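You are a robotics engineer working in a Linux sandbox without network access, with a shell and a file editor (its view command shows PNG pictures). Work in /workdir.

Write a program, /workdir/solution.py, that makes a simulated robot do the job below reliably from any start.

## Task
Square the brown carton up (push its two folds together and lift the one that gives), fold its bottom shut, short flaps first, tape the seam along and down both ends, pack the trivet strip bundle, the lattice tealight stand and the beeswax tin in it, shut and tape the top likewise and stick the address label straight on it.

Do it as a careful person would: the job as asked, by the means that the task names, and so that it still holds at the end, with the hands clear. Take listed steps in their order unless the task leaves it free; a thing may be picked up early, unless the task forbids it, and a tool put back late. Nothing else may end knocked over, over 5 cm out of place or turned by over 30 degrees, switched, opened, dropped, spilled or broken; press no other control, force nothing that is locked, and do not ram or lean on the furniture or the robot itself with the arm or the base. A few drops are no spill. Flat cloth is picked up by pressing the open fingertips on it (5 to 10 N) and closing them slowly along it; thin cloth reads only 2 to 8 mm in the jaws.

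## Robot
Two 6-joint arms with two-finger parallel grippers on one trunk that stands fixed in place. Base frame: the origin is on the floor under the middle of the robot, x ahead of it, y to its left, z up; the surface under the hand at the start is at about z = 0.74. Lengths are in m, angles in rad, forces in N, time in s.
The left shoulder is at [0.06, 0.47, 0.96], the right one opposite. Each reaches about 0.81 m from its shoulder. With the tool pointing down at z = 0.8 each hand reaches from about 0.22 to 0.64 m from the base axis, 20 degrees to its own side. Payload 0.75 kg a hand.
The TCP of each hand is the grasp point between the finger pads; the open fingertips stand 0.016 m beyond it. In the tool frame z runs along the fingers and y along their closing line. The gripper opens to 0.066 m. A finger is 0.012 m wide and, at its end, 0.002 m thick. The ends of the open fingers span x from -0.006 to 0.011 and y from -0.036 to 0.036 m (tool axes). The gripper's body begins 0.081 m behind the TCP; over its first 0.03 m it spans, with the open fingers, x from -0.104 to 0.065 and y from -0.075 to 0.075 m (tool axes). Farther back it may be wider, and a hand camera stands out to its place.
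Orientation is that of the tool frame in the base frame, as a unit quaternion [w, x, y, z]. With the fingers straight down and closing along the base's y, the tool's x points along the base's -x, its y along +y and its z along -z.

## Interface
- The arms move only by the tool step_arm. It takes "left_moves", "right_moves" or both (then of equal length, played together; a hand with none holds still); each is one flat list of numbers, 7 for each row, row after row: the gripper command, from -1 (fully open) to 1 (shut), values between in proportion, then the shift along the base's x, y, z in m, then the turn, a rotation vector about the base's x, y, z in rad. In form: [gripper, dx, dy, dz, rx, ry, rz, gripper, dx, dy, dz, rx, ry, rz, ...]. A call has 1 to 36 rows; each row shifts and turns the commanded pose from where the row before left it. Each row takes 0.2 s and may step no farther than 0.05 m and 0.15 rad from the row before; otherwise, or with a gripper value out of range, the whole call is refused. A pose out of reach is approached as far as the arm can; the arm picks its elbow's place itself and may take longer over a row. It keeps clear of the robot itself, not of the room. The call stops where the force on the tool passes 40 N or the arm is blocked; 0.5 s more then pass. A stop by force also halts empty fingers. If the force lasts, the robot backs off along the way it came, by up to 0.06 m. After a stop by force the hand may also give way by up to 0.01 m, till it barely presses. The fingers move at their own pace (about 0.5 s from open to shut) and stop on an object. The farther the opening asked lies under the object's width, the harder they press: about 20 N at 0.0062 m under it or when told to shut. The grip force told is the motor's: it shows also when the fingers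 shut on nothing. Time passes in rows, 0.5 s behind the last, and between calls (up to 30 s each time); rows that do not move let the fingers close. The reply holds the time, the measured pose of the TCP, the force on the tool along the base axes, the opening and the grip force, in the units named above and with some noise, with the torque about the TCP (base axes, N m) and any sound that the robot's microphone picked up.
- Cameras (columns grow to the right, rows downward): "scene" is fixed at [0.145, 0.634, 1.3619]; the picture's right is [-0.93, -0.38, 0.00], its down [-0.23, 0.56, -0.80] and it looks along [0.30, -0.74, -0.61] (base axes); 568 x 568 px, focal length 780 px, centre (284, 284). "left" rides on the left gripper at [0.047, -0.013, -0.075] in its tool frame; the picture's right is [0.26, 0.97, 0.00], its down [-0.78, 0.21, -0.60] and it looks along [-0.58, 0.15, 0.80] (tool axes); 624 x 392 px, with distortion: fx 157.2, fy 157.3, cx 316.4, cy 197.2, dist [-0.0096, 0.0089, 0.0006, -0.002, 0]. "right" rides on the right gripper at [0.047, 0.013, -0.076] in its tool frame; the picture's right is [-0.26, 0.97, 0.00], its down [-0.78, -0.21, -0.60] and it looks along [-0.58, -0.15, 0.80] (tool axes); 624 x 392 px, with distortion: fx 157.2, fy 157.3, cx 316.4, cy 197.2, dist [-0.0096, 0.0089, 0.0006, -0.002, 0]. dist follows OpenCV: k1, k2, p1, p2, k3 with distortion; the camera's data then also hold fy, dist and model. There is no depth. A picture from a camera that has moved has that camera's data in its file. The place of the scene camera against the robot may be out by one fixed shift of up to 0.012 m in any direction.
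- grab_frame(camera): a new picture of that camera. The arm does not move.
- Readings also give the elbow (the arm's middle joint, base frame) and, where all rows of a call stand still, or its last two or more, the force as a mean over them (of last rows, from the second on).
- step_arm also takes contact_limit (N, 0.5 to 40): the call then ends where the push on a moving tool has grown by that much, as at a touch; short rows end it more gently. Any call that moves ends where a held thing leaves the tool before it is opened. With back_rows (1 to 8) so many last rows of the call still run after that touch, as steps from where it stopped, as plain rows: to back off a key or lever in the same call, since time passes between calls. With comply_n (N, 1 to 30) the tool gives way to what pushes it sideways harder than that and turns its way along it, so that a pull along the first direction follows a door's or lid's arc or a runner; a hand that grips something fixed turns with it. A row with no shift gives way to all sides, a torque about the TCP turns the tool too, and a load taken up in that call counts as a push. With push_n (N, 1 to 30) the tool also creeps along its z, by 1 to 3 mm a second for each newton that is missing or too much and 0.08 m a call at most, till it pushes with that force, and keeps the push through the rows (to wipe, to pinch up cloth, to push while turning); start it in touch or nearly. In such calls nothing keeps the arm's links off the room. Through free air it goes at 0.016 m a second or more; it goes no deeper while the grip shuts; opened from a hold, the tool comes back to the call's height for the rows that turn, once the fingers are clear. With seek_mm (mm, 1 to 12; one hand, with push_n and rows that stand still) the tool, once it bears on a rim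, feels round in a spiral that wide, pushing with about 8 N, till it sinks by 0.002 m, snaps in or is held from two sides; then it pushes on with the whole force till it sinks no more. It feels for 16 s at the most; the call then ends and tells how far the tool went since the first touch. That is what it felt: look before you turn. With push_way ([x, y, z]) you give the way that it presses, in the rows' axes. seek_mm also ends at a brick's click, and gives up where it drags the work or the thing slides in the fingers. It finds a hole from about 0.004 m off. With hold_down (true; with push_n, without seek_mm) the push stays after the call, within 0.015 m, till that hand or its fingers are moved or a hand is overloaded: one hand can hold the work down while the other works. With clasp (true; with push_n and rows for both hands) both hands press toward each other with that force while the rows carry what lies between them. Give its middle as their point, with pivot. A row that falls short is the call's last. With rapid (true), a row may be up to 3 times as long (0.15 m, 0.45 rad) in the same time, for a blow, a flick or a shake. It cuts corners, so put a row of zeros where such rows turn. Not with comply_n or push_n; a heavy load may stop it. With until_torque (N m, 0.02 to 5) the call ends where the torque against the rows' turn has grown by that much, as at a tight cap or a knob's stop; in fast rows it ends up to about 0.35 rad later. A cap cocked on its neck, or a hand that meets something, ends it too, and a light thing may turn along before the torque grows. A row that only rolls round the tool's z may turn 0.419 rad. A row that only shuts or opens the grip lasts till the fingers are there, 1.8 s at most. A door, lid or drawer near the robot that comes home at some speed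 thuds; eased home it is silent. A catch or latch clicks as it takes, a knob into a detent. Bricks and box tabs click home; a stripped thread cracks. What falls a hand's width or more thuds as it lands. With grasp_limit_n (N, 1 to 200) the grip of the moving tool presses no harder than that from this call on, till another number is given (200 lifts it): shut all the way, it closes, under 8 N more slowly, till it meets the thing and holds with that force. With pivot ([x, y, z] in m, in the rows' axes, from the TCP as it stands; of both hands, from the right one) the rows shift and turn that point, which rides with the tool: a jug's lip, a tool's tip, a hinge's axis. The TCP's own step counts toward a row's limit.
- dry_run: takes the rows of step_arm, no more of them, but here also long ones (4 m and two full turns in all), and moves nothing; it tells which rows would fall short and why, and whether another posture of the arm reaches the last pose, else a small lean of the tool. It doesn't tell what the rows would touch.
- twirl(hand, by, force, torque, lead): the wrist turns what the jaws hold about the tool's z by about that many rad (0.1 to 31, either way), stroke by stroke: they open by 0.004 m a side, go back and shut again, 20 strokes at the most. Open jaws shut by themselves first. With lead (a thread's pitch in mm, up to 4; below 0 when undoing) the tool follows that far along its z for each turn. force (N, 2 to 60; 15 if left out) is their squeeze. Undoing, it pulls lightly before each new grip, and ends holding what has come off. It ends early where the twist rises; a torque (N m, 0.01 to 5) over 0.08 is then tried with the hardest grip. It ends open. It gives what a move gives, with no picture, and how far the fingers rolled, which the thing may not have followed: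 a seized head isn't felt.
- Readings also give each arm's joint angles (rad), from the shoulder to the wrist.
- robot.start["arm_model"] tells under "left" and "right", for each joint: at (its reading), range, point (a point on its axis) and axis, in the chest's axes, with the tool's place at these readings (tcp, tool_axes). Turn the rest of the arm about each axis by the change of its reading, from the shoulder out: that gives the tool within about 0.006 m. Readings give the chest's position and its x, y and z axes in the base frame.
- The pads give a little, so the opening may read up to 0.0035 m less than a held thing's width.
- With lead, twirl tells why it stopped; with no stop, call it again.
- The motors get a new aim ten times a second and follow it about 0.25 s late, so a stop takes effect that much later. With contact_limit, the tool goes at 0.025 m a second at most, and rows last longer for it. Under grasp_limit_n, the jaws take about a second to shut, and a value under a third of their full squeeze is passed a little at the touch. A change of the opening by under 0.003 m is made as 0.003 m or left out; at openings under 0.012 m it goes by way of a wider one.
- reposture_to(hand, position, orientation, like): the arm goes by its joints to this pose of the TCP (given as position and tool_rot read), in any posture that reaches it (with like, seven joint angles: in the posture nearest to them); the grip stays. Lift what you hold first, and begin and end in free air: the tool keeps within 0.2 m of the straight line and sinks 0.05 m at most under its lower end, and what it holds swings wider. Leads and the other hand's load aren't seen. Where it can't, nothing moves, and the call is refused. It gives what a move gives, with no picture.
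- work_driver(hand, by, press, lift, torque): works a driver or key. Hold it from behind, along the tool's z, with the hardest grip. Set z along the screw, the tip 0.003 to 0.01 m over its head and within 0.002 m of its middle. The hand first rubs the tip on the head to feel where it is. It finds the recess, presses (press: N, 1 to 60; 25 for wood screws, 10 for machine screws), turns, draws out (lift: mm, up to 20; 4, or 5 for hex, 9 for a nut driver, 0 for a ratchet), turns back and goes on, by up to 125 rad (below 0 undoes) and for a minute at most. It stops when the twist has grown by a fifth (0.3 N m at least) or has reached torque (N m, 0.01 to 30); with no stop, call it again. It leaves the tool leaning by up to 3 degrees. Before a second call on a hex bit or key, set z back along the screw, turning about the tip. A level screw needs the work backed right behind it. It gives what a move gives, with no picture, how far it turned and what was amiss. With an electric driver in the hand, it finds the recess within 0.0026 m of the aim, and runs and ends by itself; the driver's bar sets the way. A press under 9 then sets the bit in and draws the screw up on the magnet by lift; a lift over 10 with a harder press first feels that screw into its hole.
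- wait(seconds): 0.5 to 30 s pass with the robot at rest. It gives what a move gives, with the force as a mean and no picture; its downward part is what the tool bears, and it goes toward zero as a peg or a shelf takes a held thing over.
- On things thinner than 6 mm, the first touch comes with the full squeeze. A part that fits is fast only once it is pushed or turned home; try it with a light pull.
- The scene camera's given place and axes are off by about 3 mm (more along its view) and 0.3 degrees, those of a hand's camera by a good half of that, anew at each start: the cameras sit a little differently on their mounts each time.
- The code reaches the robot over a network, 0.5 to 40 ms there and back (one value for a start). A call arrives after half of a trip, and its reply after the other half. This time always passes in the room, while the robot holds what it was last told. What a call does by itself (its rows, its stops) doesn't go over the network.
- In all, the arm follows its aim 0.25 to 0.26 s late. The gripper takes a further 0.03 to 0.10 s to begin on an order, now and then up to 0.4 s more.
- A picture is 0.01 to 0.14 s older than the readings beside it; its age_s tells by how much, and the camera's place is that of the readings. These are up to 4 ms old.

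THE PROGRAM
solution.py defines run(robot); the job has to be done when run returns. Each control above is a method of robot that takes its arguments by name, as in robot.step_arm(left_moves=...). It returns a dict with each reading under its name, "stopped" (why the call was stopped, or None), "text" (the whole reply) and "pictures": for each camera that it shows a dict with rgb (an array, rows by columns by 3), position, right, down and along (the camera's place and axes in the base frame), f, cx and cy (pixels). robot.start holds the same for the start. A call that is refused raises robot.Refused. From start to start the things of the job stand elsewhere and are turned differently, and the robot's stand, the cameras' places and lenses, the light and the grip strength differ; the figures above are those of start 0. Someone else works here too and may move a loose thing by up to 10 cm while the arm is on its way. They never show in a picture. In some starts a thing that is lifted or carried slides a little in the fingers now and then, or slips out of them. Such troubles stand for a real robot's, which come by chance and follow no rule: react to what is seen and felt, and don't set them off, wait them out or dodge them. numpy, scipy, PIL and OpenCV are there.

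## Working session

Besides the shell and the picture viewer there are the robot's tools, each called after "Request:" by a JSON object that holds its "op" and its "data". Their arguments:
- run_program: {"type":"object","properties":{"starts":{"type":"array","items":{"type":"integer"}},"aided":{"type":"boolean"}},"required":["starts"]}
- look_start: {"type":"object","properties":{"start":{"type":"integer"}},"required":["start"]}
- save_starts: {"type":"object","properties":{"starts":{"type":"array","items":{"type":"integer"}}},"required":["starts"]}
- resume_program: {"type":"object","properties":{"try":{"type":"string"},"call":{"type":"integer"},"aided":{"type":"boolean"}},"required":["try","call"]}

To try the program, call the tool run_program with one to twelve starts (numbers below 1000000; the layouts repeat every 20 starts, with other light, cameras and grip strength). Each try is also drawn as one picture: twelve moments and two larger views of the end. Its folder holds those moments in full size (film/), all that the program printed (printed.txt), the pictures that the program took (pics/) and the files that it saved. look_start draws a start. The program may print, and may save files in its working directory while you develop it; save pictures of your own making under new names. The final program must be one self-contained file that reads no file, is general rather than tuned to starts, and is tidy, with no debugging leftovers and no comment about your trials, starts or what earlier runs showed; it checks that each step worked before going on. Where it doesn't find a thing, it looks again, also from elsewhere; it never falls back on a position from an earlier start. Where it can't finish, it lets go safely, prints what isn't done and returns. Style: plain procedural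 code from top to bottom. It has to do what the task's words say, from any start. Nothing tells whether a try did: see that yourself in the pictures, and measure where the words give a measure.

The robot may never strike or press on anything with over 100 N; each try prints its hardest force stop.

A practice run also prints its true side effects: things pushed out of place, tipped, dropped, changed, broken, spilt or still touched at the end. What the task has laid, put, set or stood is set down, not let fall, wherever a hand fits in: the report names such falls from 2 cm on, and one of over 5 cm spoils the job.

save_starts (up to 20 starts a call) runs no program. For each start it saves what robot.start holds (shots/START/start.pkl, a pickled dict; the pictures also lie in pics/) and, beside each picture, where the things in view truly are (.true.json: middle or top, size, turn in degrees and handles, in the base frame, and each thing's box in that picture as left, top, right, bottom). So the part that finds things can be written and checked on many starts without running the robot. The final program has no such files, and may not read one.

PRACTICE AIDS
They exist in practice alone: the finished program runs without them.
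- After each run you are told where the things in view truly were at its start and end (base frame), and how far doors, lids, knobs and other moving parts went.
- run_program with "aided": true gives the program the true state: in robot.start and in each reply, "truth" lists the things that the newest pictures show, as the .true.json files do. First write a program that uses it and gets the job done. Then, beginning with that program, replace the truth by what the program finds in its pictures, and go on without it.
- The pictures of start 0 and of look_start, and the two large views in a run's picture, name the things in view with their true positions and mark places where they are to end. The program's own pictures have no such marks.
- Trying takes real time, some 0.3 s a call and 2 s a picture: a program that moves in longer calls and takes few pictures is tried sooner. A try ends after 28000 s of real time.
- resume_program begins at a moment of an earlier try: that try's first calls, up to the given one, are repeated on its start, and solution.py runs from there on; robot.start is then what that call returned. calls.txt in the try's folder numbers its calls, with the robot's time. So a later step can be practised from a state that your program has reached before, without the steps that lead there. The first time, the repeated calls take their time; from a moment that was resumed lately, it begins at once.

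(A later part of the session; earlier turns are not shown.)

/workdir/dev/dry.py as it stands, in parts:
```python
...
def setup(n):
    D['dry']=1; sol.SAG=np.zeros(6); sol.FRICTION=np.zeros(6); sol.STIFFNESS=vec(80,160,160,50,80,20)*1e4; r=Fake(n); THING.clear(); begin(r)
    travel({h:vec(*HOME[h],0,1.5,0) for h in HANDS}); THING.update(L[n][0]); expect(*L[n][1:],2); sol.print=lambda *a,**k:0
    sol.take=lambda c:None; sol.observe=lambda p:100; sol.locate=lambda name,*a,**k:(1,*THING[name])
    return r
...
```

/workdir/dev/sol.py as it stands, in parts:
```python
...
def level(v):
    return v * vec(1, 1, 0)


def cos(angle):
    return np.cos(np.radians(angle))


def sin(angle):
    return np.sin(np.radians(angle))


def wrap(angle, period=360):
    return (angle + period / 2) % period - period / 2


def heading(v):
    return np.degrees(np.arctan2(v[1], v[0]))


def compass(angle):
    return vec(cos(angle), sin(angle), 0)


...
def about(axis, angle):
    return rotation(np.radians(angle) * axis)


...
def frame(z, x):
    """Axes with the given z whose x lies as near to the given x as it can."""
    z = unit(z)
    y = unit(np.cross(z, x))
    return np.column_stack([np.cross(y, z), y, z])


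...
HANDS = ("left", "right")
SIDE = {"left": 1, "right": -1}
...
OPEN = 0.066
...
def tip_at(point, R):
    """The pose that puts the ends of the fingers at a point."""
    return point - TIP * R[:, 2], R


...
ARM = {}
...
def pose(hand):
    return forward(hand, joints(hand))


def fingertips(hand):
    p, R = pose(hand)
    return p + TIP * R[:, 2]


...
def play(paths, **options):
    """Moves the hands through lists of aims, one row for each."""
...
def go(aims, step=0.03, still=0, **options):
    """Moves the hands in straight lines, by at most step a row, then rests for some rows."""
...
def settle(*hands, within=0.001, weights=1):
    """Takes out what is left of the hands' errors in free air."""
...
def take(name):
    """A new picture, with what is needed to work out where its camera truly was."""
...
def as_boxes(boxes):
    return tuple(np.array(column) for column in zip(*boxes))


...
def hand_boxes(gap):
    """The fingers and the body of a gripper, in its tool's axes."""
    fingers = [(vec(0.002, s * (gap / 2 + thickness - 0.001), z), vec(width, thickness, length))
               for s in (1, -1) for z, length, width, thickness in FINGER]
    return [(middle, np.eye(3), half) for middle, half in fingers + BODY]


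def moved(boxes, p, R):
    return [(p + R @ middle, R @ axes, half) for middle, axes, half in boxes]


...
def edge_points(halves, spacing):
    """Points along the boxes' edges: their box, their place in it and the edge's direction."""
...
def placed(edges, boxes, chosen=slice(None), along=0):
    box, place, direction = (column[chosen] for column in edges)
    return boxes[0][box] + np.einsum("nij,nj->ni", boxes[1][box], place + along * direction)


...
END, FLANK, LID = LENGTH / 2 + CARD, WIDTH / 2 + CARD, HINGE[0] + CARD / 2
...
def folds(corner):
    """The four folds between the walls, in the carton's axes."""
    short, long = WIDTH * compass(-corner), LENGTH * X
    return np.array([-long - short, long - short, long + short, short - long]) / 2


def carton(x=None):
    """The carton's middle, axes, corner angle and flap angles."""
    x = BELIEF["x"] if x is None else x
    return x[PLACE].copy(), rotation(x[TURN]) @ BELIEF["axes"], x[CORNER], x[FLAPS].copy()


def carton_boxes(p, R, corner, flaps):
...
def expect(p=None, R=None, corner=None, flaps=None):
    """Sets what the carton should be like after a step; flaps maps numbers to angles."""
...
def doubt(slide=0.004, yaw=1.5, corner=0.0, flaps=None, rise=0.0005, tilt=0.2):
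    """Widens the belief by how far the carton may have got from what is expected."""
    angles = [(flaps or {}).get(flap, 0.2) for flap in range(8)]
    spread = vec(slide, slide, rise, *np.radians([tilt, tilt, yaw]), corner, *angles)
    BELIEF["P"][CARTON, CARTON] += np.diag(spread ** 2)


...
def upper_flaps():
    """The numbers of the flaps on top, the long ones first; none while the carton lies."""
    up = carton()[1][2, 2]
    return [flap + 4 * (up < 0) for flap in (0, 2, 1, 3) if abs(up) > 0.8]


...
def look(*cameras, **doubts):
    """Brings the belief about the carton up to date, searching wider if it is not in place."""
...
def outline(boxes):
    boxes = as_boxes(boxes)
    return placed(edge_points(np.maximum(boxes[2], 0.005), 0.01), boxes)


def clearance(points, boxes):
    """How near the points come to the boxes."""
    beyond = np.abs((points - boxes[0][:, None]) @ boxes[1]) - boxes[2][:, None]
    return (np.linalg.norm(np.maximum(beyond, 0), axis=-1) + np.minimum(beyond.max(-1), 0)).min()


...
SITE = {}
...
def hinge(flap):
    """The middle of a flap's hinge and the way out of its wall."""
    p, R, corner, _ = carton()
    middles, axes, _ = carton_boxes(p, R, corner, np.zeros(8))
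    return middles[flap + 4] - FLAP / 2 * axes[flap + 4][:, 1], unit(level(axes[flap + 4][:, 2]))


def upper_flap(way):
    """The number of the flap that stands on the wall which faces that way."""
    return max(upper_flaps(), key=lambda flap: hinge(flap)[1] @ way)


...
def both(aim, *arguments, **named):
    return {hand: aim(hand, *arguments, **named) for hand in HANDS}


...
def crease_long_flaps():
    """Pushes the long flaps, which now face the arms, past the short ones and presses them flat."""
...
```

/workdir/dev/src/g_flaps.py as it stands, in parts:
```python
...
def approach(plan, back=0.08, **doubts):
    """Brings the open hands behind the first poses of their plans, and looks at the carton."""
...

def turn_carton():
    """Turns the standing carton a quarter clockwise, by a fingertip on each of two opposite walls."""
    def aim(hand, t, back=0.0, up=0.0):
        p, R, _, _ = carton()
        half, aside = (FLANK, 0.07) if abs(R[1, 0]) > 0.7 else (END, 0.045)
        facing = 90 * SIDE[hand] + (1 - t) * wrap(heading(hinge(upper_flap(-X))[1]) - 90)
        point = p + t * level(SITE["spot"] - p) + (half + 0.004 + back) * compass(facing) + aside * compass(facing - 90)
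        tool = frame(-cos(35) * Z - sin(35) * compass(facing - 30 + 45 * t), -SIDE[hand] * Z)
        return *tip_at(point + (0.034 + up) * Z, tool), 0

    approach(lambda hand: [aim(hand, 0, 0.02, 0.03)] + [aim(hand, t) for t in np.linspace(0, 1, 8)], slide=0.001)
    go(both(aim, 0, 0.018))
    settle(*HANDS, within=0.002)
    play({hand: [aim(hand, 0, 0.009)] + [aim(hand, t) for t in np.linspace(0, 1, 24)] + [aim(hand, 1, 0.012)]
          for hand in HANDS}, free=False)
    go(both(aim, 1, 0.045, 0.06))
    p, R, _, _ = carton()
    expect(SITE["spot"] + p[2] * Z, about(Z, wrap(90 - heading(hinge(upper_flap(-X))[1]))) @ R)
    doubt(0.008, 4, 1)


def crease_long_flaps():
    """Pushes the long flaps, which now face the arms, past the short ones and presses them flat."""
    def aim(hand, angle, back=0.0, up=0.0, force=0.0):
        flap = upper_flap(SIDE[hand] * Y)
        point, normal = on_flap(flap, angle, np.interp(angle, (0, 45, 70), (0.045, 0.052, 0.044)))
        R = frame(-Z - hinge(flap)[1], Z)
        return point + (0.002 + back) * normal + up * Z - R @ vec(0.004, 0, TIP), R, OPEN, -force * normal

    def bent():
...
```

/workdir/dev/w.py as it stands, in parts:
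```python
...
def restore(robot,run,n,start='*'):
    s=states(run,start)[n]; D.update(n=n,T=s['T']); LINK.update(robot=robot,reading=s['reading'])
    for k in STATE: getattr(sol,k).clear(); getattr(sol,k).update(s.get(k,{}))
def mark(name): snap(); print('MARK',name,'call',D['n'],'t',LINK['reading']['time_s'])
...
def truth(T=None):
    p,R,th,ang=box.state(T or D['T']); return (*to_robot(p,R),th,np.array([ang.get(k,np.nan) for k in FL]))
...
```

View /workdir/runs/070_start35/film.png

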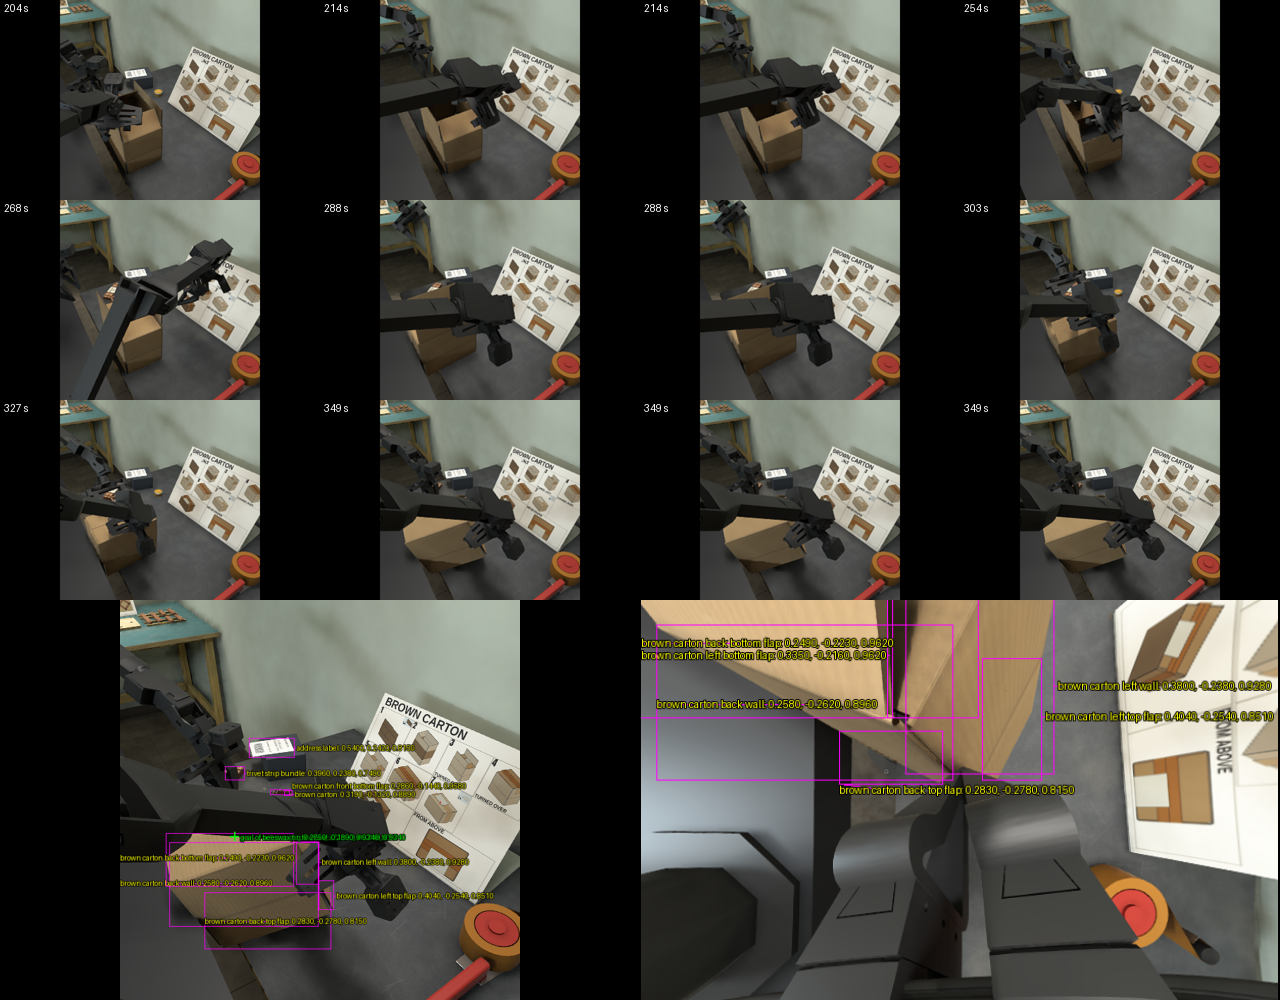

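```bash
cd /workdir
cat > solution.py <<'E'
import sys; sys.path.insert(0,'/workdir/dev')
from w import *
@guard
def run(robot):
    restore(robot,70,129)
    def aim(hand, t, back=0.0, up=0.0):
        p, R, _, _ = carton()
        half, aside = (FLANK, 0.07) if abs(R[1, 0]) > 0.7 else (END, 0.045)
        facing = 90 * SIDE[hand] + (1 - t) * wrap(heading(hinge(upper_flap(-X))[1]) - 90)
        point = p + t * level(SITE["spot"] - p) + (half + 0.004 + back) * compass(facing) + aside * compass(facing - 90)
        tool = frame(-cos(35) * Z - sin(35) * compass(facing - 30 + 45 * t), -SIDE[hand] * Z)
        return *tip_at(point + (0.034 + up) * Z, tool), 0
    def tell(t):
        T={}
        for c in HANDS: T.update(take(c)['truth'])
        q,Q,th,g=truth(T)
        print(round(t,2),q.round(3),round(heading(Q[:,0])),round(th),[((fingertips(h)-q)@Q*1000).round() for h in HANDS],[((pose(h)[0]-ARM[h]['p'])*1000).round(0) for h in HANDS])
    go(both(aim, 0, 0.018)); tell(-1)
    settle(*HANDS, within=0.002)
    ts=np.linspace(0,1,24)
    play({hand: [aim(hand, 0, 0.009),aim(hand,0)] for hand in HANDS},free=False); tell(0)
    for k in range(0,24,4):
        play({hand: [aim(hand, t) for t in ts[k:k+4]] for hand in HANDS}, free=False); tell(ts[k+3])
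    go(both(aim, 1, 0.012)); tell(1.1)
    go(both(aim, 1, 0.045, 0.06)); tell(1.2)
E
cat dev/dry.py; cat dev/box.py | head -60
```

```text
"""kinematic stand-in for the robot"""
from w import *
import w, json
class Fake:
    def __init__(s,n):
        s.start=pickle.load(open(f'/workdir/shots/{n}/start.pkl','rb')); LINK['reading']=s.start; s.q={h:read_joints(h) for h in HANDS}; s.c={h:forward(h,s.q[h]) for h in HANDS}; s.g={h:OPEN for h in HANDS}; s.t=0; s.lim=200; s.log=[]
    def reply(s):
        r=dict(stopped=None,text='',time_s=s.t)
        for h in HANDS:
            p,R=forward(h,s.q[h]); r.update({h+'_position':p,h+'_tool_rot':np.roll(Rotation.from_matrix(R).as_quat(),1),h+'_joint angles':np.insert(s.q[h]*JOINT_SIGN[h],2,0),h+'_finger_gap':s.g[h],h+'_force':NIL})
        return r
    def step_arm(s,**k):
        s.t+=0.5+0.2*max(len(k.get(h+'_moves',[]))//7 for h in HANDS)
        for rows in zip(*[[(h,r) for r in np.reshape(k[h+'_moves'],(-1,7))] for h in HANDS if h+'_moves' in k]):
            for h,r in rows:
                s.c[h]=s.c[h][0]+r[1:4],rotation(r[4:])@s.c[h][1]; q=inverse(h,*s.c[h],s.q[h]); s.g[h]=(1-r[0])/2*OPEN+0.012*(k.get('grasp_limit_n',s.lim)<100)
                if q is not None: s.q[h]=q
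                if BELIEF.get('x') is not None and THING:
                    a=hand_room(*forward(h,s.q[h]),obstacles('carton',*D.get('ignore',())),outline(hand_boxes(s.g[h])) if 0 else HP)
                    s.log.append((D.get('stage'),h,a,min(*(s.q[h]-LOWEST),*(HIGHEST-s.q[h])),np.linalg.norm(chain(h,s.q[h])[2][4]-SHOULDER[h]),pair(s),hand_room(*forward(h,s.q[h]),carton_boxes(*carton()),HB)))
        s.lim=k.get('grasp_limit_n',s.lim); return s.reply()
    def reposture_to(s,hand,position,orientation,like):
        s.q[hand]=np.delete(like,2)*JOINT_SIGN[hand]; s.c[hand]=forward(hand,s.q[hand]); return s.reply()
    def wait(s,seconds): s.t+=seconds; return s.reply()
HP=outline(hand_boxes(0.05)); HB=outline(hand_boxes(0.0)[6:])
def pair(s):
    p,R=forward('left',s.q['left']); return clearance(HP@R.T+p,as_boxes(moved(hand_boxes(s.g['right']),*forward('right',s.q['right']))))
L=pickle.load(open('/workdir/dev/layouts.pkl','rb'))
def setup(n):
    D['dry']=1; sol.SAG=np.zeros(6); sol.FRICTION=np.zeros(6); sol.STIFFNESS=vec(80,160,160,50,80,20)*1e4; r=Fake(n); THING.clear(); begin(r)
    travel({h:vec(*HOME[h],0,1.5,0) for h in HANDS}); THING.update(L[n][0]); expect(*L[n][1:],2); sol.print=lambda *a,**k:0
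    sol.take=lambda c:None; sol.observe=lambda p:100; sol.locate=lambda name,*a,**k:(1,*THING[name])
    return r
def stages(n,steps):
    r=setup(n); o='%2d'%n; t=time.time()
    for name,f in steps:
        r.log=[]
        try: x=f()
        except Exception as e: o+=' %s FAIL %s %s'%(name,e,[(t.name,t.lineno) for t in traceback.extract_tb(e.__traceback__)][2:4]); break
        if r.log: v=np.array([l[2:] for l in r.log]); o+=' |%s room %.0f%s lim %.2f r %.2f hh %.0f body %.0f'%(name,v[:,0].min()*1000,r.log[v[:,0].argmin()][1][0],v[:,1].min(),v[:,2].max(),v[:,3].min()*1000,v[:,4].min()*1000)
        if isinstance(x,str): o+=' '+x
    print(o,'(%.0fs)'%(time.time()-t))
from lib2 import *
LEN,WID,TH,FLAP=0.21,0.14,0.0035,0.07
WALLS=('front','right','back','left'); HALF={'front':.0505,'back':.0505,'left':.047,'right':.047}
X,Y,Z=np.eye(3)
def corners(th):
    w=WID*V(np.cos(np.radians(th)),-np.sin(np.radians(th)),0); l=LEN*X
    return np.array([-l-w,l-w,l+w,-l+w])/2
def parts(th,ang):
    c=corners(th); o={}
    for i,n in enumerate(WALLS):
        a,b=c[i],c[(i+1)%4]; d=unit(b-a); out=np.cross(Z,d); m=(a+b)/2+out*TH/2
        o[n+' wall']={'centre':m}
        if i: o[n+' wall']['pivot']=a
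        for e,s in (('top',1),('bottom',-1)):
            k=f'{n} {e} flap'; f=np.radians(ang.get(k,0)); p=m+s*HALF[n]*Z; dr=s*Z*np.cos(f)-out*np.sin(f)
            o[k]={'pivot':p,'centre':p+dr*FLAP/2,'axis':np.cross(s*Z,-out)}
    return o
def state(T,tag=None):
    ang={k[13:]:t['now'] for k,t in T.items() if 'now' in t}
    th=[ang[k] if k!='back wall' else 180-ang[k] for k in ang if 'wall' in k]; th=np.mean(th) if th else S.get('th',90); S['th']=th
    M=parts(th,ang); a=[];b=[]
    for k,m in M.items():
        t=T.get('brown carton '+k if k!='front wall' else 'brown carton')
        if not t: continue
        for f in ('centre','pivot'):
            if f in m and f in t: a.append(m[f]); b.append(t[f])
        if 'axis' in m: a.append(m['pivot']+0.05*m['axis']); b.append(np.array(t['pivot'])+0.05*np.array(t['axis']))
    a,b=np.array(a),np.array(b); R=Rot.align_vectors(b-b.mean(0),a-a.mean(0))[0].as_matrix(); p=b.mean(0)-R@a.mean(0)
    err=np.abs(a@R.T+p-b).max()
    if tag is not None: print(tag,'n=%d t=%.0f'%(S['n'],S['r']['time_s']),p.round(3),'yaw %.0f'%np.degrees(np.arctan2(R[1,0],R[0,0])),'Z',R[:,2].round(2),'th %.0f'%th,' '.join('%s=%d'%(k[0]+k.split()[1][0],v) for k,v in sorted(ang.items()) if 'flap' in k and abs(v)>=1.5),'ERR %.3f'%err if err>0.003 else '')
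    return p,R,th,ang
def see(tag=None,cams=('scene',)):
    T={}
    if RB[0] is None: return state(S['T'],tag)
    for c in list(cams)+[c for c in ('scene','right','left') if c not in cams]:
        if c not in cams and sum('flap' in k for k in T)>=2 and any('wall' in k for k in T): break
        pic(c); T.update({t['name']:t for t in S['truth']})
    S['T']=T
    return state(T,tag)
```

Request:
{"op": "resume_program", "data": {"try": "070_start35", "call": 129, "aided": true}}

```text
start 35: the program ran to its end; ended at 285 s after 33 calls; force stops 0; side effects: none; picture: runs/071_start35/film.png
truly, at the start (base frame, m): brown carton middle [0.34, -0.105, 0.742], turned -87.0 degrees; trivet strip bundle middle [0.396, 0.238, 0.749], turned 41.0 degrees; brown carton inside top [0.295, -0.108, 0.813], turned -87.0 degrees; lattice tealight stand middle [0.342, 0.079, 0.76], turned 33.0 degrees; beeswax tin middle [0.599, 0.096, 0.75], turned 4.0 degrees; address label middle [0.54, 0.242, 0.815], turned -106.0 degrees; brown carton left wall middle [0.338, -0.07, 0.748], turned to 2.0 degrees (shut 90.0, open 0.0); brown carton left top flap middle [0.42, -0.066, 0.748], turned to 0.0 degrees (shut 90.0, open 0.0); brown carton left bottom flap middle [0.255, -0.074, 0.748], turned to 0.0 degrees (shut 90.0, open 0.0); brown carton front top flap middle [0.426, -0.101, 0.742], turned to 0.0 degrees (shut 90.0, open 0.0); brown carton front bottom flap middle [0.253, -0.11, 0.742], turned to 0.0 degrees (shut 90.0, open 0.0); brown carton back wall middle [0.347, -0.245, 0.751], turned to 178.0 degrees (shut 90.0, open 0.0); brown carton back top flap middle [0.433, -0.241, 0.751], turned to 0.0 degrees (shut 90.0, open 0.0); brown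 carton back bottom flap middle [0.261, -0.249, 0.751], turned to 0.0 degrees (shut 90.0, open 0.0); brown carton right wall middle [0.349, -0.28, 0.744], turned to 2.0 degrees (shut 90.0, open 0.0); brown carton right top flap middle [0.431, -0.276, 0.744], turned to -0.0 degrees (shut 90.0, open 0.0)
truly, at the end (base frame, m): brown carton middle [0.29, -0.092, 0.861], turned -179.0 degrees; trivet strip bundle middle [0.396, 0.238, 0.749], turned 41.0 degrees; brown carton inside top [0.291, -0.164, 0.906], turned -179.0 degrees; beeswax tin middle [0.599, 0.096, 0.75], turned 4.0 degrees; address label middle [0.54, 0.242, 0.815], turned -106.0 degrees; brown carton back bottom flap middle [0.286, -0.235, 0.948], turned to 0.0 degrees (shut 90.0, open 0.0); brown carton front bottom flap middle [0.29, -0.091, 0.948], turned to -1.3 degrees (shut 90.0, open 0.0); brown carton back wall middle [0.286, -0.235, 0.861], turned to 92.7 degrees (shut 90.0, open 0.0); brown carton left bottom flap middle [0.36, -0.161, 0.912], turned to 83.9 degrees (shut 90.0, open 0.0); brown carton right bottom flap middle [0.217, -0.166, 0.912], turned to 84.5 degrees (shut 90.0, open 0.0); brown carton left wall middle [0.395, -0.162, 0.861], turned to 87.3 degrees (shut 90.0, open 0.0); brown carton right wall middle [0.181, -0.165, 0.861], turned to 87.3 degrees (shut 90.0, open 0.0); brown carton back top flap middle [0.286, -0.235, 0.775], turned to 0.6 degrees (shut 90.0, open 0.0); brown carton front top flap middle [0.29, -0.092, 0.775], turned to 1.0 degrees (shut 90.0, open 0.0); brown carton left top flap middle [0.395, -0.162, 0.779], turned to 0.0 degrees (shut 90.0, open 0.0); brown carton right top flap middle [0.181, -0.165, 0.779], turned to -0.0 degrees (shut 90.0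, open 0.0)
truly, parts that move: brown carton left wall turns from 90 (shut) to 0 (open) degrees: 2 at the start, 2 to 88.1 on the way, 87.3 at the end; brown carton left top flap turns from 90 (shut) to 0 (open) degrees: 0 at the start, 0 to 0 on the way, 0 at the end; brown carton left bottom flap turns from 90 (shut) to 0 (open) degrees: 0 at the start, 0 to 139.7 on the way, 83.9 at the end; brown carton front top flap turns from 90 (shut) to 0 (open) degrees: 0 at the start, 0 to 1.1 on the way, 1 at the end; brown carton front bottom flap turns from 90 (shut) to 0 (open) degrees: 0 at the start, -1.3 to 0 on the way, -1.3 at the end; brown carton back wall turns from 90 (shut) to 0 (open) degrees: 178 at the start, 91.9 to 178 on the way, 92.7 at the end; brown carton back top flap turns from 90 (shut) to 0 (open) degrees: 0 at the start, 0 to 1.1 on the way, 0.6 at the end; brown carton back bottom flap turns from 90 (shut) to 0 (open) degrees: 0 at the start, 0 to 0 on the way, 0 at the end
```

```bash
cd /workdir && dev/p
```

```text
071_start35
-1 [0.326 -0.172 0.861] -90 88 [[-72 97 -36] [68 -94 -30]] [[1 2 1] [-0 1 -5]]
0 [0.324 -0.172 0.861] -91 88 [[-69 78 -35] [66 -79 -33]] [[1 0 -0] [1 1 -2]]
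0.13 [0.322 -0.174 0.861] -103 88 [[-73 78 -31] [64 -79 -35]] [[1 1 -4] [0 0 -1]]
0.3 [0.317 -0.18 0.861] -119 88 [[-82 79 -31] [58 -80 -35]] [[1 3 -4] [0 -1 0]]
0.48 [0.308 -0.185 0.861] -134 88 [[-92 78 -32] [50 -80 -36]] [[2 2 -3] [1 -1 1]]
0.65 [0.301 -0.18 0.861] -149 88 [[-96 78 -37] [48 -81 -37]] [[1 3 2] [1 -1 2]]
0.83 [0.296 -0.174 0.861] -164 87 [[-100 77 -37] [46 -81 -38]] [[3 4 2] [1 -2 3]]
1.0 [0.289 -0.166 0.861] -180 87 [[-104 77 -36] [38 -82 -38]] [[3 3 0] [2 -1 3]]
1.1 [0.289 -0.166 0.861] -180 87 [[-102 88 -30] [38 -94 -39]] [[1 2 -5] [1 -1 4]]
1.2 [0.289 -0.166 0.861] -180 87 [[-101 121 -94] [41 -126 -96]] [[1 2 -1] [-1 0 1]]
```

```bash
cd /workdir
python3 - <<'E'
import re
s=open('dev/src/g_flaps.py').read()
a=s.index('def turn_carton'); b=s.index('def crease_long_flaps')
s=s[:a]+'''def turn_carton():
    """Turns the standing carton a quarter clockwise, with two opposite corners caged between the fingers."""
    def aim(hand, t, back=0.0, up=0.0):
        p, R, corner, _ = carton()
        turn = wrap(90 - heading(hinge(upper_flap(-X))[1]))
        out = compass(90 * SIDE[hand] - 45 + (t - 1) * turn)
        fold = max(folds(corner) @ (about(Z, t * turn) @ R).T, key=lambda fold: fold @ out)
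        lean = sin(40) * compass(125 - 30 * t) + cos(40) * Z if hand == "left" else sin(20) * out + cos(20) * Z
        tool = frame(-lean, out)
        point = p + t * level(SITE["spot"] - p) + level(fold) + (0.016 + back - 0.023 * np.hypot(*tool[:2, 1])) * out
        return *tip_at(point + (0.032 + up - 0.023 * abs(tool[2, 1])) * Z - 0.0025 * tool[:, 0], tool), 0.046

    approach(lambda hand: [aim(hand, 0, 0.012, 0.04)] + [aim(hand, t) for t in np.linspace(0, 1, 8)], slide=0.001)
    go(both(aim, 0, 0.012, 0.04))
    settle(*HANDS, within=0.002)
    go(both(aim, 0, 0.01), step=0.015)
    play({hand: [aim(hand, 0, 0.005)] + [aim(hand, t) for t in np.linspace(0, 1.03, 24)] + [aim(hand, 1, 0.01)]
          for hand in HANDS}, free=False)
    go(both(aim, 1, 0.025, 0.06))
    p, R, _, _ = carton()
    expect(SITE["spot"] + p[2] * Z, about(Z, wrap(90 - heading(hinge(upper_flap(-X))[1]))) @ R)
    doubt(0.005, 3, 1)


'''+s[b:]
open('dev/src/g_flaps.py','w').write(s)
E
dev/build; cat /tmp/d3.py
cat > /tmp/d4.py <<'E'
import sys; sys.path.insert(0,'/workdir/dev')
from dry import *
r=setup(15); SITE['spot']=vec(.32,-.17,0)
for z,axes in ((ON_FLAPS,frame(-Z,Y)),(ON_FLAPS,frame(-Z,X)),(ON_BOTTOM,frame(Z,X))):
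    expect(vec(.32,-.17,z),axes,90,{i:0 for i in range(8)}); expect(flaps=dict(zip(upper_flaps(),(0,0,84,84))))
    got={}; pl=sol.play
    def spy(paths,**k):
        if len(paths['left'])>20: got.update(paths)
        return pl(paths,**k)
    sol.play=spy; c0=carton(); turn_carton(); sol.play=pl
    for i in (1,7,13,19,23):
        t=(i-1)*1.03/23; B=carton_boxes(c0[0],about(Z,-90*t)@c0[1],90,c0[3]); o='%.2f'%t
        for h in HANDS:
            p,R,g=got[h][i]; hb=hand_boxes(g)
            o+=' %s '%h+' '.join('%.0f'%(1000*clearance(placed(edge_points(as_boxes(b)[2],0.002),as_boxes(moved(b,p,R))),B)) for b in (hb[:1],hb[1:3],hb[3:4],hb[4:6],hb[6:]))+' deck %.0f'%(1000*clearance(outline(moved(hb,p,R)),as_boxes([DECK])))+' r %.3f'%np.linalg.norm(p-.2*R[:,2]-SHOULDER[h])
        print(o)
E
python3 /tmp/d4.py
```

```text
import sys; sys.path.insert(0,'/workdir/dev')
from dry import *
def put(up): SITE['spot']=vec(0.32,-0.17,0); expect(vec(0.32,-0.17,ON_BOTTOM if up>0 else ON_FLAPS),frame(up*Z,Y),90,dict.fromkeys(range(8),0))
A=[('s',crease_short_flaps),('t',turn_carton),('l',crease_long_flaps),('t',turn_carton)]
stages(15,[('p',lambda:put(-1)),('v',start_short_flaps)]+A+[('p',lambda:put(1))]+A)
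0.00 left 3 14 1 6 36 deck 76 r 0.453 right 0 12 0 2 12 deck 194 r 0.427
0.27 left 1 15 2 11 36 deck 100 r 0.449 right 0 12 0 2 12 deck 146 r 0.352
0.54 left 0 9 3 14 32 deck 129 r 0.474 right 0 12 0 2 12 deck 100 r 0.286
0.81 left -1 -1 3 15 24 deck 169 r 0.522 right 0 12 0 2 12 deck 69 r 0.250
0.99 left -2 -2 3 15 18 deck 197 r 0.561 right 0 12 0 2 12 deck 58 r 0.253
0.00 left 3 12 1 14 36 deck 56 r 0.479 right 0 2 0 12 12 deck 228 r 0.470
0.27 left 1 7 2 15 36 deck 70 r 0.449 right 0 2 0 12 12 deck 189 r 0.398
0.54 left 0 1 3 14 32 deck 100 r 0.448 right 0 2 0 12 12 deck 144 r 0.325
0.81 left -1 -1 3 15 26 deck 135 r 0.479 right 0 2 0 12 12 deck 101 r 0.267
0.99 left -2 -2 3 15 22 deck 167 r 0.513 right 0 2 0 12 12 deck 79 r 0.249
0.00 left 3 12 1 14 36 deck 4 r 0.470 right 0 2 0 12 12 deck 215 r 0.455
0.27 left 1 7 2 15 36 deck 19 r 0.439 right 0 2 0 12 12 deck 169 r 0.381
0.54 left 0 1 3 14 32 deck 47 r 0.439 right 0 2 0 12 12 deck 114 r 0.303
0.81 left -1 -1 3 15 26 deck 98 r 0.471 right 0 2 0 12 12 deck 62 r 0.240
0.99 left -2 -2 3 15 22 deck 134 r 0.506 right 0 2 0 12 12 deck 37 r 0.219
```

```bash
cd /workdir && cat > solution.py <<'E'
import sys; sys.path.insert(0,'/workdir/dev')
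from w import *
@guard
def run(robot):
    restore(robot,70,125)
    turn_carton(); mark('turned')
    crease_long_flaps(); mark('long')
    turn_carton(); 
    go({h:(None,None,OPEN) for h in HANDS}); look(); mark('turned')
E
cat dev/st.py; cat runs/047*/solution.py 2>/dev/null || ls runs/047*
```

```text
from box import *
def begin():
    rep('left',V(0.3,0.15,1.0),DOWN); rep('right',V(0.33,-0.35,1.0),DOWN)
def square():
    p,R,th,_=see('flat'); c=corners(th)@R.T+p; A,C=c[0]*[1,1,0],c[2]*[1,1,0]; u=unit(C-A); v=np.cross(Z,u)
    def tool(t): return rv(np.radians(t)*v)@frame(-Z,-v)
    RL,RR=tool(-38),tool(38)
    go(left=(tip(A-0.02*u+0.82*Z,RL),RL,1),right=(tip(C+0.025*u+0.82*Z,RR),RR,1)); sh()
    go(left=(tip(A-0.01*u+0.752*Z,RL),),right=(tip(C+0.015*u+0.752*Z,RR),),step=0.02); sh()
    go(left=(tip(A-0.01*u+0.732*Z,RL),),right=(tip(C+0.015*u+0.732*Z,RR),),step=0.005,free=False); sh()
    zl,zr=meas('left')[0][2],meas('right')[0][2]
    pl=S['left']['p'].copy(); pl[2]=zl; pr=S['right']['p'].copy(); pr[2]=zr+0.0065
    go(left=(pl+0.002*Z,),right=(pr,)); sh()
    pl=pl+0.006*u; pr=pr-0.014*u
    go(left=(pl,),right=(pr,),step=0.005); sh(); settle('left','right',tol=0.0007,mask=(.3,.3,1)); sh(); print(zl,zr,meas('left')[0][2]-zl,meas('right')[0][2]-zr)
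    pr=pr-0.008*u
    go(left=(pl,None,None,2*u),right=(pr,None,None,-2*u),step=0.003); print(meas('left')[0][2]-zl,meas('right')[0][2]-zr)
    go(left=(pl,None,None,10*u),right=(pr,None,None,-10*u)); print(meas('left')[0][2]-zl,meas('right')[0][2]-zr)
    for F in (12,17,22):
        go(left=(pl,None,None,F*u),right=(pr+0.012*Z,None,None,-F*u),step=0.004,still=2); sh(tag=F)
        th=see('lift')[2]
        if th>4: break
    mark('cracked')
    pl,_=meas('left'); pr,_=meas('right'); a0=np.radians(th)
    def arc(a): a=np.radians(a); return pr+0.14*((np.cos(a)-np.cos(a0))*u+(np.sin(a)-np.sin(a0))*Z)
    for a,F in ((12,10),(20,7),(35,5),(50,4),(65,3),(80,3)):
        if a<=th: continue
        w=unit(arc(a)-pl)
        go(left=(pl,RL,None,F*w-4*Z),right=(arc(a),RR,None,-F*w),step=0.008); sh()
        see(a)
    mark('eighty')
    go(right=(arc(88),RR,None,-1*u-3*Z),step=0.008); see(88)
    go(left=(pl-0.03*u+0.03*Z,)); go(left=(pl-0.12*u+0.2*Z,)); see('away')
    for a in (100,115,125,135):
        go(right=(arc(a),RR,None,-1*u-3*Z),step=0.008); sh('right'); see(a)
    for a in (120,105,90,75):
        go(right=(arc(a)+0.015*Z,),step=0.012,free=False)
    go(right=(S['right']['p']+0.05*u+0.05*Z,),step=0.02); see('rel')
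    mark('square')
def grip(w): return 1-2*w/0.066
def onwall(c,n,w,al,cam=1):
    """open fingertips at c on a wall with inward normal n, the tool leaning toward w by al deg, camera on the side of w"""
    a=np.radians(al); R=frame(np.cos(a)*n-np.sin(a)*w,cam*(np.sin(a)*n+np.cos(a)*w))
    return c-R@V(np.clip(0.0025+cam*al*0.001,-0.006,0.011),0,0.016),R
def side(h,c,u,psi,al,back=0,off=0):
    """camera-down reference; off shifts along the finger line"""
    n=-u if h=='left' else u; Q=rv(np.radians(psi)*u)
    return onwall(c-n*(0.1085+back)+off*Q@np.cross(Z,u),n,-Q@Z,-al)
def stand(to=(0.33,-0.15),zc=0.86,F=7):
    p,R,th,_=see('before'); u=unit(R[:,0]*[1,1,0]); u=u*np.sign(u[1]); sg={'left':-1,'right':1}; g=grip(0.05); off=0.022
    p=p+u*0.0735/np.tan(np.radians(th)); p[2]=0.8135; back={h:0 for h in HANDS}
    def at(c,u,psi,al,F=0,b=0,**kw): return go(*[side(h,c,u,psi,al,b+back[h],off)+(g,F*sg[h]*u) for h in HANDS],**kw)
    for h in HANDS: rep(h,*side(h,p+0.12*Z,u,90,0,0.05,off),like=(*S[h]['q'][:3],*((-2,1,1.5) if h=='left' else (1.5,1,-2))))
    at(p+0.1*Z,u,90,0,b=0.045); at(p,u,90,0,b=0.04); mark('beside')
    for b in (0.02,0.01,0.0,-0.005,-0.01): at(p,u,90,0,b=b,step=0.005,free=False); sh(); q=see(b); print('      X',q[1][:,0])
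    for h in HANDS: back[h]=b-(meas(h)[0]-S[h]['p'])@u*sg[h]
    print(back); at(p,u,90,0,F); sh(); see('clasped')
    up=V(p[0],p[1],0.9); at(up,u,90,0,F,step=0.02); sh(); see('up')
    paths={h:[] for h in HANDS}; end=V(to[0],to[1],0.9)
    for t in np.linspace(0,1,16)[1:]:
        ut=unit(u+t*(Y-u))
        for h in HANDS: paths[h].append(side(h,up+t*(end-up),ut,90+90*t,-20*t,back[h],off)+(g,F*ut*sg[h]))
    play(paths); sh(); see('turned')
    c=V(to[0],to[1],zc)
    at(c,Y,180,-20,F,step=0.01); sh(); see('down')
    at(c,Y,180,-20,b=0.03,step=0.01,free=False); see('free')
    mark('stood')
def hinge(st,name):
    """middle of a flap's hinge, its outward normal and the way along which it stands open"""
    p,R,th,ang=st; m=parts(th,{})['%s %s flap'%name]; up=R@unit(m['centre']-m['pivot']); return p+R@m['pivot'],np.cross(up,R@m['axis']),up
def truth(name,cams=('right','scene','left')):
    if RB[0] is None: return None
    for c in cams:
        pic(c)
        for t in S['truth']:
            if t['name']==name: return t
def gun_in_hand(tag=''):
    g=truth('red tape gun',('scene','right','left'))
    if g is None: h,c=V(-.007,0,.022),V(.023,.018,.11)
    else:
        p,R=meas('right'); h,c=[R.T@(np.array(v)-p) for v in (g['handles'][0],g['centre'])]
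    ax=unit((c-h)*[1,0,1]); tw=np.arctan2((c-h)[1],np.hypot((c-h)[0],(c-h)[2]))-np.arctan2(.018,.093); G=rv(tw*np.cross(ax,Y))@np.column_stack([ax,Y,np.cross(ax,Y)])
    S['gun']=h+G@V(.235,-.0335,0),np.column_stack([ax,Y,np.cross(ax,Y)])
    print('   gun',tag,'h',h.round(3),'angle %.0f twist %.0f'%(np.degrees(np.arctan2(ax[0],ax[2])),np.degrees(tw)),'roller',S['gun'][0].round(3),'at',(meas('right')[0]+meas('right')[1]@S['gun'][0]).round(3))
def gun_at(c,u,lean):
    """roller's middle at c, travel along u, handle leaning toward u"""
    a=np.radians(lean); x=-np.cos(a)*Z-np.sin(a)*u; y=np.sin(a)*Z-np.cos(a)*u
    R=np.column_stack([x,y,np.cross(x,y)])@S['gun'][1].T
    return c-R@S['gun'][0],R
def take_gun():
    g=truth('red tape gun') or {'handles':[[.36,-.57,.769]],'yaw':7}; print(g)
    Q=Rz(g['yaw']); G=np.array(g['handles'][0])+Q@V(-.008,0,0); R=Q@Ry(-20)@DOWN
    rep('right',G+0.12*Z,R); go(right=(G+0.06*Z,R,-0.5)); go(right=(G,),step=0.02); settle('right'); sh('right')
    go(right=(None,None,1),still=3)
    go(right=(G+V(0.03,0,0.15),),step=0.015); go(right=(G+V(0.05,0,0.32),Q@Ry(-15)@DOWN),step=0.015,still=3); gun_in_hand()
    return G,R
def roller(tag,R=None):
    gun_in_hand(); q,R,_,_=see(tag)
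    if RB[0]:
        m=meas('right'); d=m[0]+m[1]@S['gun'][0]-q; print('      roller X %.4f Y %.4f Z %.4f'%(d@R[:,0],d@R[:,1],d[2]),'F',np.round(S['r']['right_force']),'e',((m[0]-S['right']['p'])*1000).round(0))
def axes(st):
    p,R,_,_=st; u=unit(R[:,0]*[1,1,0]); u=-u*np.sign(u[1]); return p+0.0523*Z,u,np.cross(Z,u)
def hold(top,u,x,up,F=0,gap=0.056):
    T=frame(-Z+u,Z); return top+x*u+up*Z-T@V(-0.006,0,0.016),T,grip(gap),-F*Z
def half():
    top,u,v=axes(see('half')); e=top+0.1085*u
    def at(c,lean,tag,step=0.02,**kw): go(right=gun_at(c,u,lean)+(1,),step=step,**kw); roller(tag)
    def line(d,n): a=S['right']; return [(a['p']+d*t,a['R']) for t in np.linspace(0,1,n+1)[1:]]
    at(top-0.015*u+0.05*Z,25,'over'); at(top-0.015*u+0.03*Z,25,'above'); go(right=gun_at(top-0.015*u+0.011*Z,u,25)+(1,-3*Z),step=0.008,free=False)
    push('right',[],-Z,8,still=8); roller('on')
    for d in (0.06,0.055):
        push('right',line(d*u,12),-Z,8); roller('roll'); pic('left')
    at(e+0.01*u+0.035*Z,30,'off',free=False); resync('right',Z)
    def brace(b): return onwall(top-(0.1085+b)*u-0.025*Z,u,Z,25)+(grip(0.056),)
    go(left=hold(top,u,-0.075,0.02),free=False); go(left=hold(top,u,-0.14,0.02)); go(left=brace(0.025)); go(left=brace(-0.002),step=0.008,free=False); see('braced')
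    at(e+0.035*u+0.01*Z,60,'round'); at(e+0.03*u-0.008*Z,90,'round'); at(e+0.016*u-0.006*Z,90,'near')
    push('right',[],-u,8,still=10); roller('wall')
    push('right',line(-0.05*Z,12),-u,8); roller('down'); mark('down')
    at(e+0.04*u-0.04*Z,80,'off',free=False); resync('right',u); at(e+0.15*u-0.02*Z,45,'off'); at(e+0.19*u-0.05*Z,10,'look'); pic('right')
    go(left=brace(0.04),free=False); go(left=(S['left']['p']+0.1*Z,))
def put_gun(G,yaw):
    Q=Rz(yaw); d=Q@X; R=Q@Ry(-20)@DOWN; L=S['gun'][0][2]+0.01; head=G*[1,1,0]+0.252*d+0.755*Z
    def at(e): e=np.radians(e); return head+L*(np.sin(e)*Z-np.cos(e)*d)+0.014*Z*np.cos(e),R
    go(right=(at(68)[0]+0.08*Z,R),step=0.03); gun_in_hand(); go(right=at(68),step=0.015,free=False); gun_in_hand()
    for e in (55,40,25,10,0): go(right=at(e),step=0.015,free=False); gun_in_hand(e)
    go(right=(None,None,grip(0.05)),still=2); go(right=(S['right']['p']+0.08*Z,),step=0.02); print(truth('red tape gun'))
def lean(az,a,cam=1):
    d=Rz(az)@X; return frame(-np.cos(np.radians(a))*Z-np.sin(np.radians(a))*d,-cam*d)
def turn(to):
    for half,a in ((0.0735,0.075),(0.1085,0.045)):
        p,R,_,_=see('turn'); yaw=np.degrees(np.arctan2(R[1,0],R[0,0])); z=p[2]+0.0523-0.025
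        n0=180+(yaw+(90 if half<0.1 else 0)+90)%180-90
        T={'left':lean(135,35),'right':lean(-70,25)}
        def at(t,b=0,up=0):
            m=p+t*(to-p); m[2]=z+up; Q=Rz(n0+t*(90-n0))
            return [(tip(m+s*Q@V(half+0.005+b,-a,0),T[h]),T[h],1,O) for s,h in zip((1,-1),HANDS)]
        if half<0.1:
            for h,q in zip(HANDS,at(0,0.03,up=0.07)): rep(h,*q[:2],like=(*S[h]['q'][:3],0,1,0))
        go(*at(0,0.03,up=0.07)); go(*at(0,0.025)); go(*at(0),step=0.01); see('held'); sh()
        play(dict(zip(HANDS,zip(*[at(t) for t in np.linspace(0,1,19)[1:]])))); see('turned'); sh()
        go(*at(1,0.03),step=0.015); go(*at(1,0.03,up=0.07))
def flip(to=(0.33,-0.11),F=7):
    p,R,th,_=see('before'); u=unit(R[:,0]*[1,1,0]); u=u*np.sign(u[1]); sg={'left':-1,'right':1}; g=grip(0.056); back={h:0 for h in HANDS}
    c0=p-0.02*Z; up=V(to[0],to[1],0.895); c1=V(to[0],to[1],0.74+0.0523+0.02)
    def pose(h,c,u,psi,al,b=0,F=0): return side(h,c,u,psi,al,b+back[h])+(g,F*sg[h]*u)
    def at(c,u,psi,al,F=0,b=0,**kw): return go(*[pose(h,c,u,psi,al,b,F) for h in HANDS],**kw)
    def arc(h): return [pose(h,up,unit(u+t*(Y-u)),195-180*t,-10*np.cos(np.pi*t),0,F) for t in np.linspace(0,1,28)]
    for h in HANDS:
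        first=pose(h,c0+0.08*Z,u,195,-10,0.04); _,q=choose(h,{0:[first]+arc(h)+[pose(h,c1,Y,15,10)]}); rep(h,*first[:2],like=q)
    at(c0+0.08*Z,u,195,-10,b=0.04); at(c0,u,195,-10,b=0.035); at(c0,u,195,-10,b=-0.01,step=0.006,free=False)
    for h in HANDS: back[h]=-0.01-(meas(h)[0]-S[h]['p'])@u*sg[h]
    print(back); at(c0,u,195,-10,F); see('clasped')
    at(c0*[1,1,0]+0.9*Z,u,195,-10,F,step=0.015); at(up,u,195,-10,F,step=0.015); see('up')
    A={h:arc(h) for h in HANDS}
    for i in (0,7,14,21): play({h:v[i:i+7] for h,v in A.items()}); see(i)
    at(c1,Y,15,10,F,step=0.01); see('down')
    at(c1,Y,15,10,b=0.03,step=0.01,free=False); see('free'); at(c1+0.15*Z,Y,15,10,b=0.05)
def flapway(st,name,b,r,x=0,side=1):
    """point on the outer (side=1) or inner face of a flap at angle b, r from its hinge; and that face's normal"""
    m,out,up=hinge(st,name); out=out*np.sign(out@(m-st[0])); b=np.radians(b); d=up*np.cos(b)-out*np.sin(b); n=side*(out*np.cos(b)+up*np.sin(b))
    return m+r*d+x*np.cross(up,out)+0.002*n,n
def sides(st,end):
    """near/far long flap and left/right short flap"""
    L=sorted(('front','back'),key=lambda n:hinge(st,(n,end))[0][0]); s=sorted(('left','right'),key=lambda n:-hinge(st,(n,end))[0][1])
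    return [(n,end) for n in L],[(n,end) for n in s]
def splay():
    st=see('splay'); p=st[0]; _,u,v=axes(st); L,_=sides(st,'top'); T={'left':frame(-Z+0.5*u,Z),'right':frame(-Z-0.5*u,Z)}
    def at(b,r,up=0,off=0,F=0):
        o=[]
        for h,n,s in zip(HANDS,L,(-1,1)):
            c,nn=flapway(st,n,b,r,side=-1); o.append((tip(c+s*0.04*u+up*Z+(0.004+off)*nn,T[h]),T[h],1,-F*nn))
        return o
    for h,q in zip(HANDS,at(0,0.05,0.08,0.02)): rep(h,*q[:2],like=(*S[h]['q'][:3],0,1,0))
    go(*at(0,0.05,0.06,0.02)); go(*at(0,0.05,0,0.02),step=0.02); see('in')
    for b,F in ((0,1),(-20,4),(-40,5),(-60,5),(-80,5)):
        go(*at(b,0.05,F=F),step=0.01,free=False); see(b); fs()
    go(*at(-30,0.05,0.03),free=False); go(*at(-30,0.05,0.1)); see('rel')
def slant(yaw,a,cam=1):
    """fingers closing across the heading yaw, wrist leaning back by a"""
    d=Rz(yaw)@X; return frame(-np.cos(np.radians(a))*Z+np.sin(np.radians(a))*d,cam*d)
import sys; sys.path.insert(0,'/workdir/dev')
from st import *
@guard
def run(robot):
    restore(robot,46,234); st=see('start'); p,R,th,_=st; u=R[:,0]; top=p+0.0523*Z
    rep('right',V(0.36,-0.5,1.0),Ry(-20)@DOWN,like=(0,0,2,0,1,0))
    take_gun()
    def hold(x,up,F=0): 
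        c,T=onwall(top+x*u+up*Z,-Z,-u,45); return c,T@Rz(0),grip(0.05),-F*Z
    T=frame(-Z+u,Z)
    def hold(x,up,F=0): return top+x*u+up*Z-T@V(-0.006,0,0.016),T,grip(0.05),-F*Z
    rep('left',*hold(-0.075,0.07)[:2]); go(left=hold(-0.075,0.055)); settle('left')
    for up,F in ((0.035,1),(0.02,5),(0.01,7),(-0.002,10)): go(left=hold(-0.075,up,F),step=0.01,free=False); see(up); fs()
    go(right=gun_at(top+0.3*u+0.07*Z,u,15),step=0.02); go(right=gun_at(top+0.02*u+0.06*Z,u,30),step=0.02); gun_in_hand(); sh()
    mark('ready')
    go(right=gun_at(top+0.0*u+0.03*Z,u,30),step=0.02); settle('right'); gun_in_hand(); see('above')
    go(right=gun_at(top+0.0*u+0.011*Z,u,30)+(1,-5*Z),step=0.005,free=False); gun_in_hand(); see('on'); fs()
    for x in (0.03,0.06,0.09):
        go(right=gun_at(top+x*u+0.011*Z,u,30)+(1,-5*Z),step=0.008,free=False); gun_in_hand(); see(x); fs(); pic('left')
    mark('rolled')
```

Request:
{"op": "resume_program", "data": {"try": "070_start35", "call": 125, "aided": true}}

```text
start 35: the program ran to its end; ended at 356 s after 46 calls; force stops 0; side effects: none; picture: runs/072_start35/film.png
truly, at the start (base frame, m): brown carton middle [0.34, -0.105, 0.742], turned -87.0 degrees; trivet strip bundle middle [0.396, 0.238, 0.749], turned 41.0 degrees; brown carton inside top [0.295, -0.108, 0.813], turned -87.0 degrees; lattice tealight stand middle [0.342, 0.079, 0.76], turned 33.0 degrees; beeswax tin middle [0.599, 0.096, 0.75], turned 4.0 degrees; address label middle [0.54, 0.242, 0.815], turned -106.0 degrees; brown carton left wall middle [0.338, -0.07, 0.748], turned to 2.0 degrees (shut 90.0, open 0.0); brown carton left top flap middle [0.42, -0.066, 0.748], turned to 0.0 degrees (shut 90.0, open 0.0); brown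 carton left bottom flap middle [0.255, -0.074, 0.748], turned to 0.0 degrees (shut 90.0, open 0.0); brown carton front top flap middle [0.426, -0.101, 0.742], turned to 0.0 degrees (shut 90.0, open 0.0); brown carton front bottom flap middle [0.253, -0.11, 0.742], turned to 0.0 degrees (shut 90.0, open 0.0); brown carton back wall middle [0.347, -0.245, 0.751], turned to 178.0 degrees (shut 90.0, open 0.0); brown carton back top flap middle [0.433, -0.241, 0.751], turned to 0.0 degrees (shut 90.0, open 0.0); brown carton back bottom flap middle [0.261, -0.249, 0.751], turned to 0.0 degrees (shut 90.0, open 0.0); brown carton right wall middle [0.349, -0.28, 0.744], turned to 2.0 degrees (shut 90.0, open 0.0); brown carton right top flap middle [0.431, -0.276, 0.744], turned to -0.0 degrees (shut 90.0, open 0.0)
truly, at the end (base frame, m): brown carton middle [0.351, -0.13, 0.861], turned 113.0 degrees; lattice tealight stand middle [0.377, 0.127, 0.76], turned 1.0 degrees; beeswax tin middle [0.599, 0.096, 0.75], turned 4.0 degrees; address label middle [0.54, 0.242, 0.815], turned -106.0 degrees; brown carton left bottom flap middle [0.313, -0.223, 0.91], turned to 87.3 degrees (shut 90.0, open 0.0); brown carton back bottom flap middle [0.244, -0.173, 0.934], turned to 52.6 degrees (shut 90.0, open 0.0); brown carton front bottom flap middle [0.325, -0.141, 0.934], turned to 52.6 degrees (shut 90.0, open 0.0); brown carton left wall middle [0.326, -0.256, 0.861], turned to 89.4 degrees (shut 90.0, open 0.0); brown carton back wall middle [0.218, -0.184, 0.861], turned to 90.6 degrees (shut 90.0, open 0.0); brown carton right bottom flap middle [0.257, -0.092, 0.91], turned to 87.4 degrees (shut 90.0, open 0.0); brown carton right wall middle [0.243, -0.059, 0.861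], turned to 89.4 degrees (shut 90.0, open 0.0); brown carton front top flap middle [0.351, -0.13, 0.775], turned to 0.3 degrees (shut 90.0, open 0.0); brown carton left top flap middle [0.326, -0.256, 0.779], turned to 0.0 degrees (shut 90.0, open 0.0); brown carton back top flap middle [0.219, -0.184, 0.775], turned to 1.1 degrees (shut 90.0, open 0.0); brown carton right top flap middle [0.244, -0.059, 0.779], turned to -0.0 degrees (shut 90.0, open 0.0); label feeder middle [0.565, 0.235, 0.777], turned -106.0 degrees
truly, parts that move: brown carton left wall turns from 90 (shut) to 0 (open) degrees: 2 at the start, 2 to 89.7 on the way, 89.4 at the end; brown carton left top flap turns from 90 (shut) to 0 (open) degrees: 0 at the start, 0 to 0 on the way, 0 at the end; brown carton left bottom flap turns from 90 (shut) to 0 (open) degrees: 0 at the start, 0 to 139.7 on the way, 87.3 at the end; brown carton front top flap turns from 90 (shut) to 0 (open) degrees: 0 at the start, -0.1 to 1.1 on the way, 0.3 at the end; brown carton front bottom flap turns from 90 (shut) to 0 (open) degrees: 0 at the start, -1.3 to 90.3 on the way, 52.6 at the end; brown carton back wall turns from 90 (shut) to 0 (open) degrees: 178 at the start, 90.3 to 178 on the way, 90.6 at the end; brown carton back top flap turns from 90 (shut) to 0 (open) degrees: 0 at the start, 0 to 1.6 on the way, 1.1 at the end; brown carton back bottom flap turns from 90 (shut) to 0 (open) degrees: 0 at the start, -0.2 to 90.4 on the way, 52.6 at the end
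```

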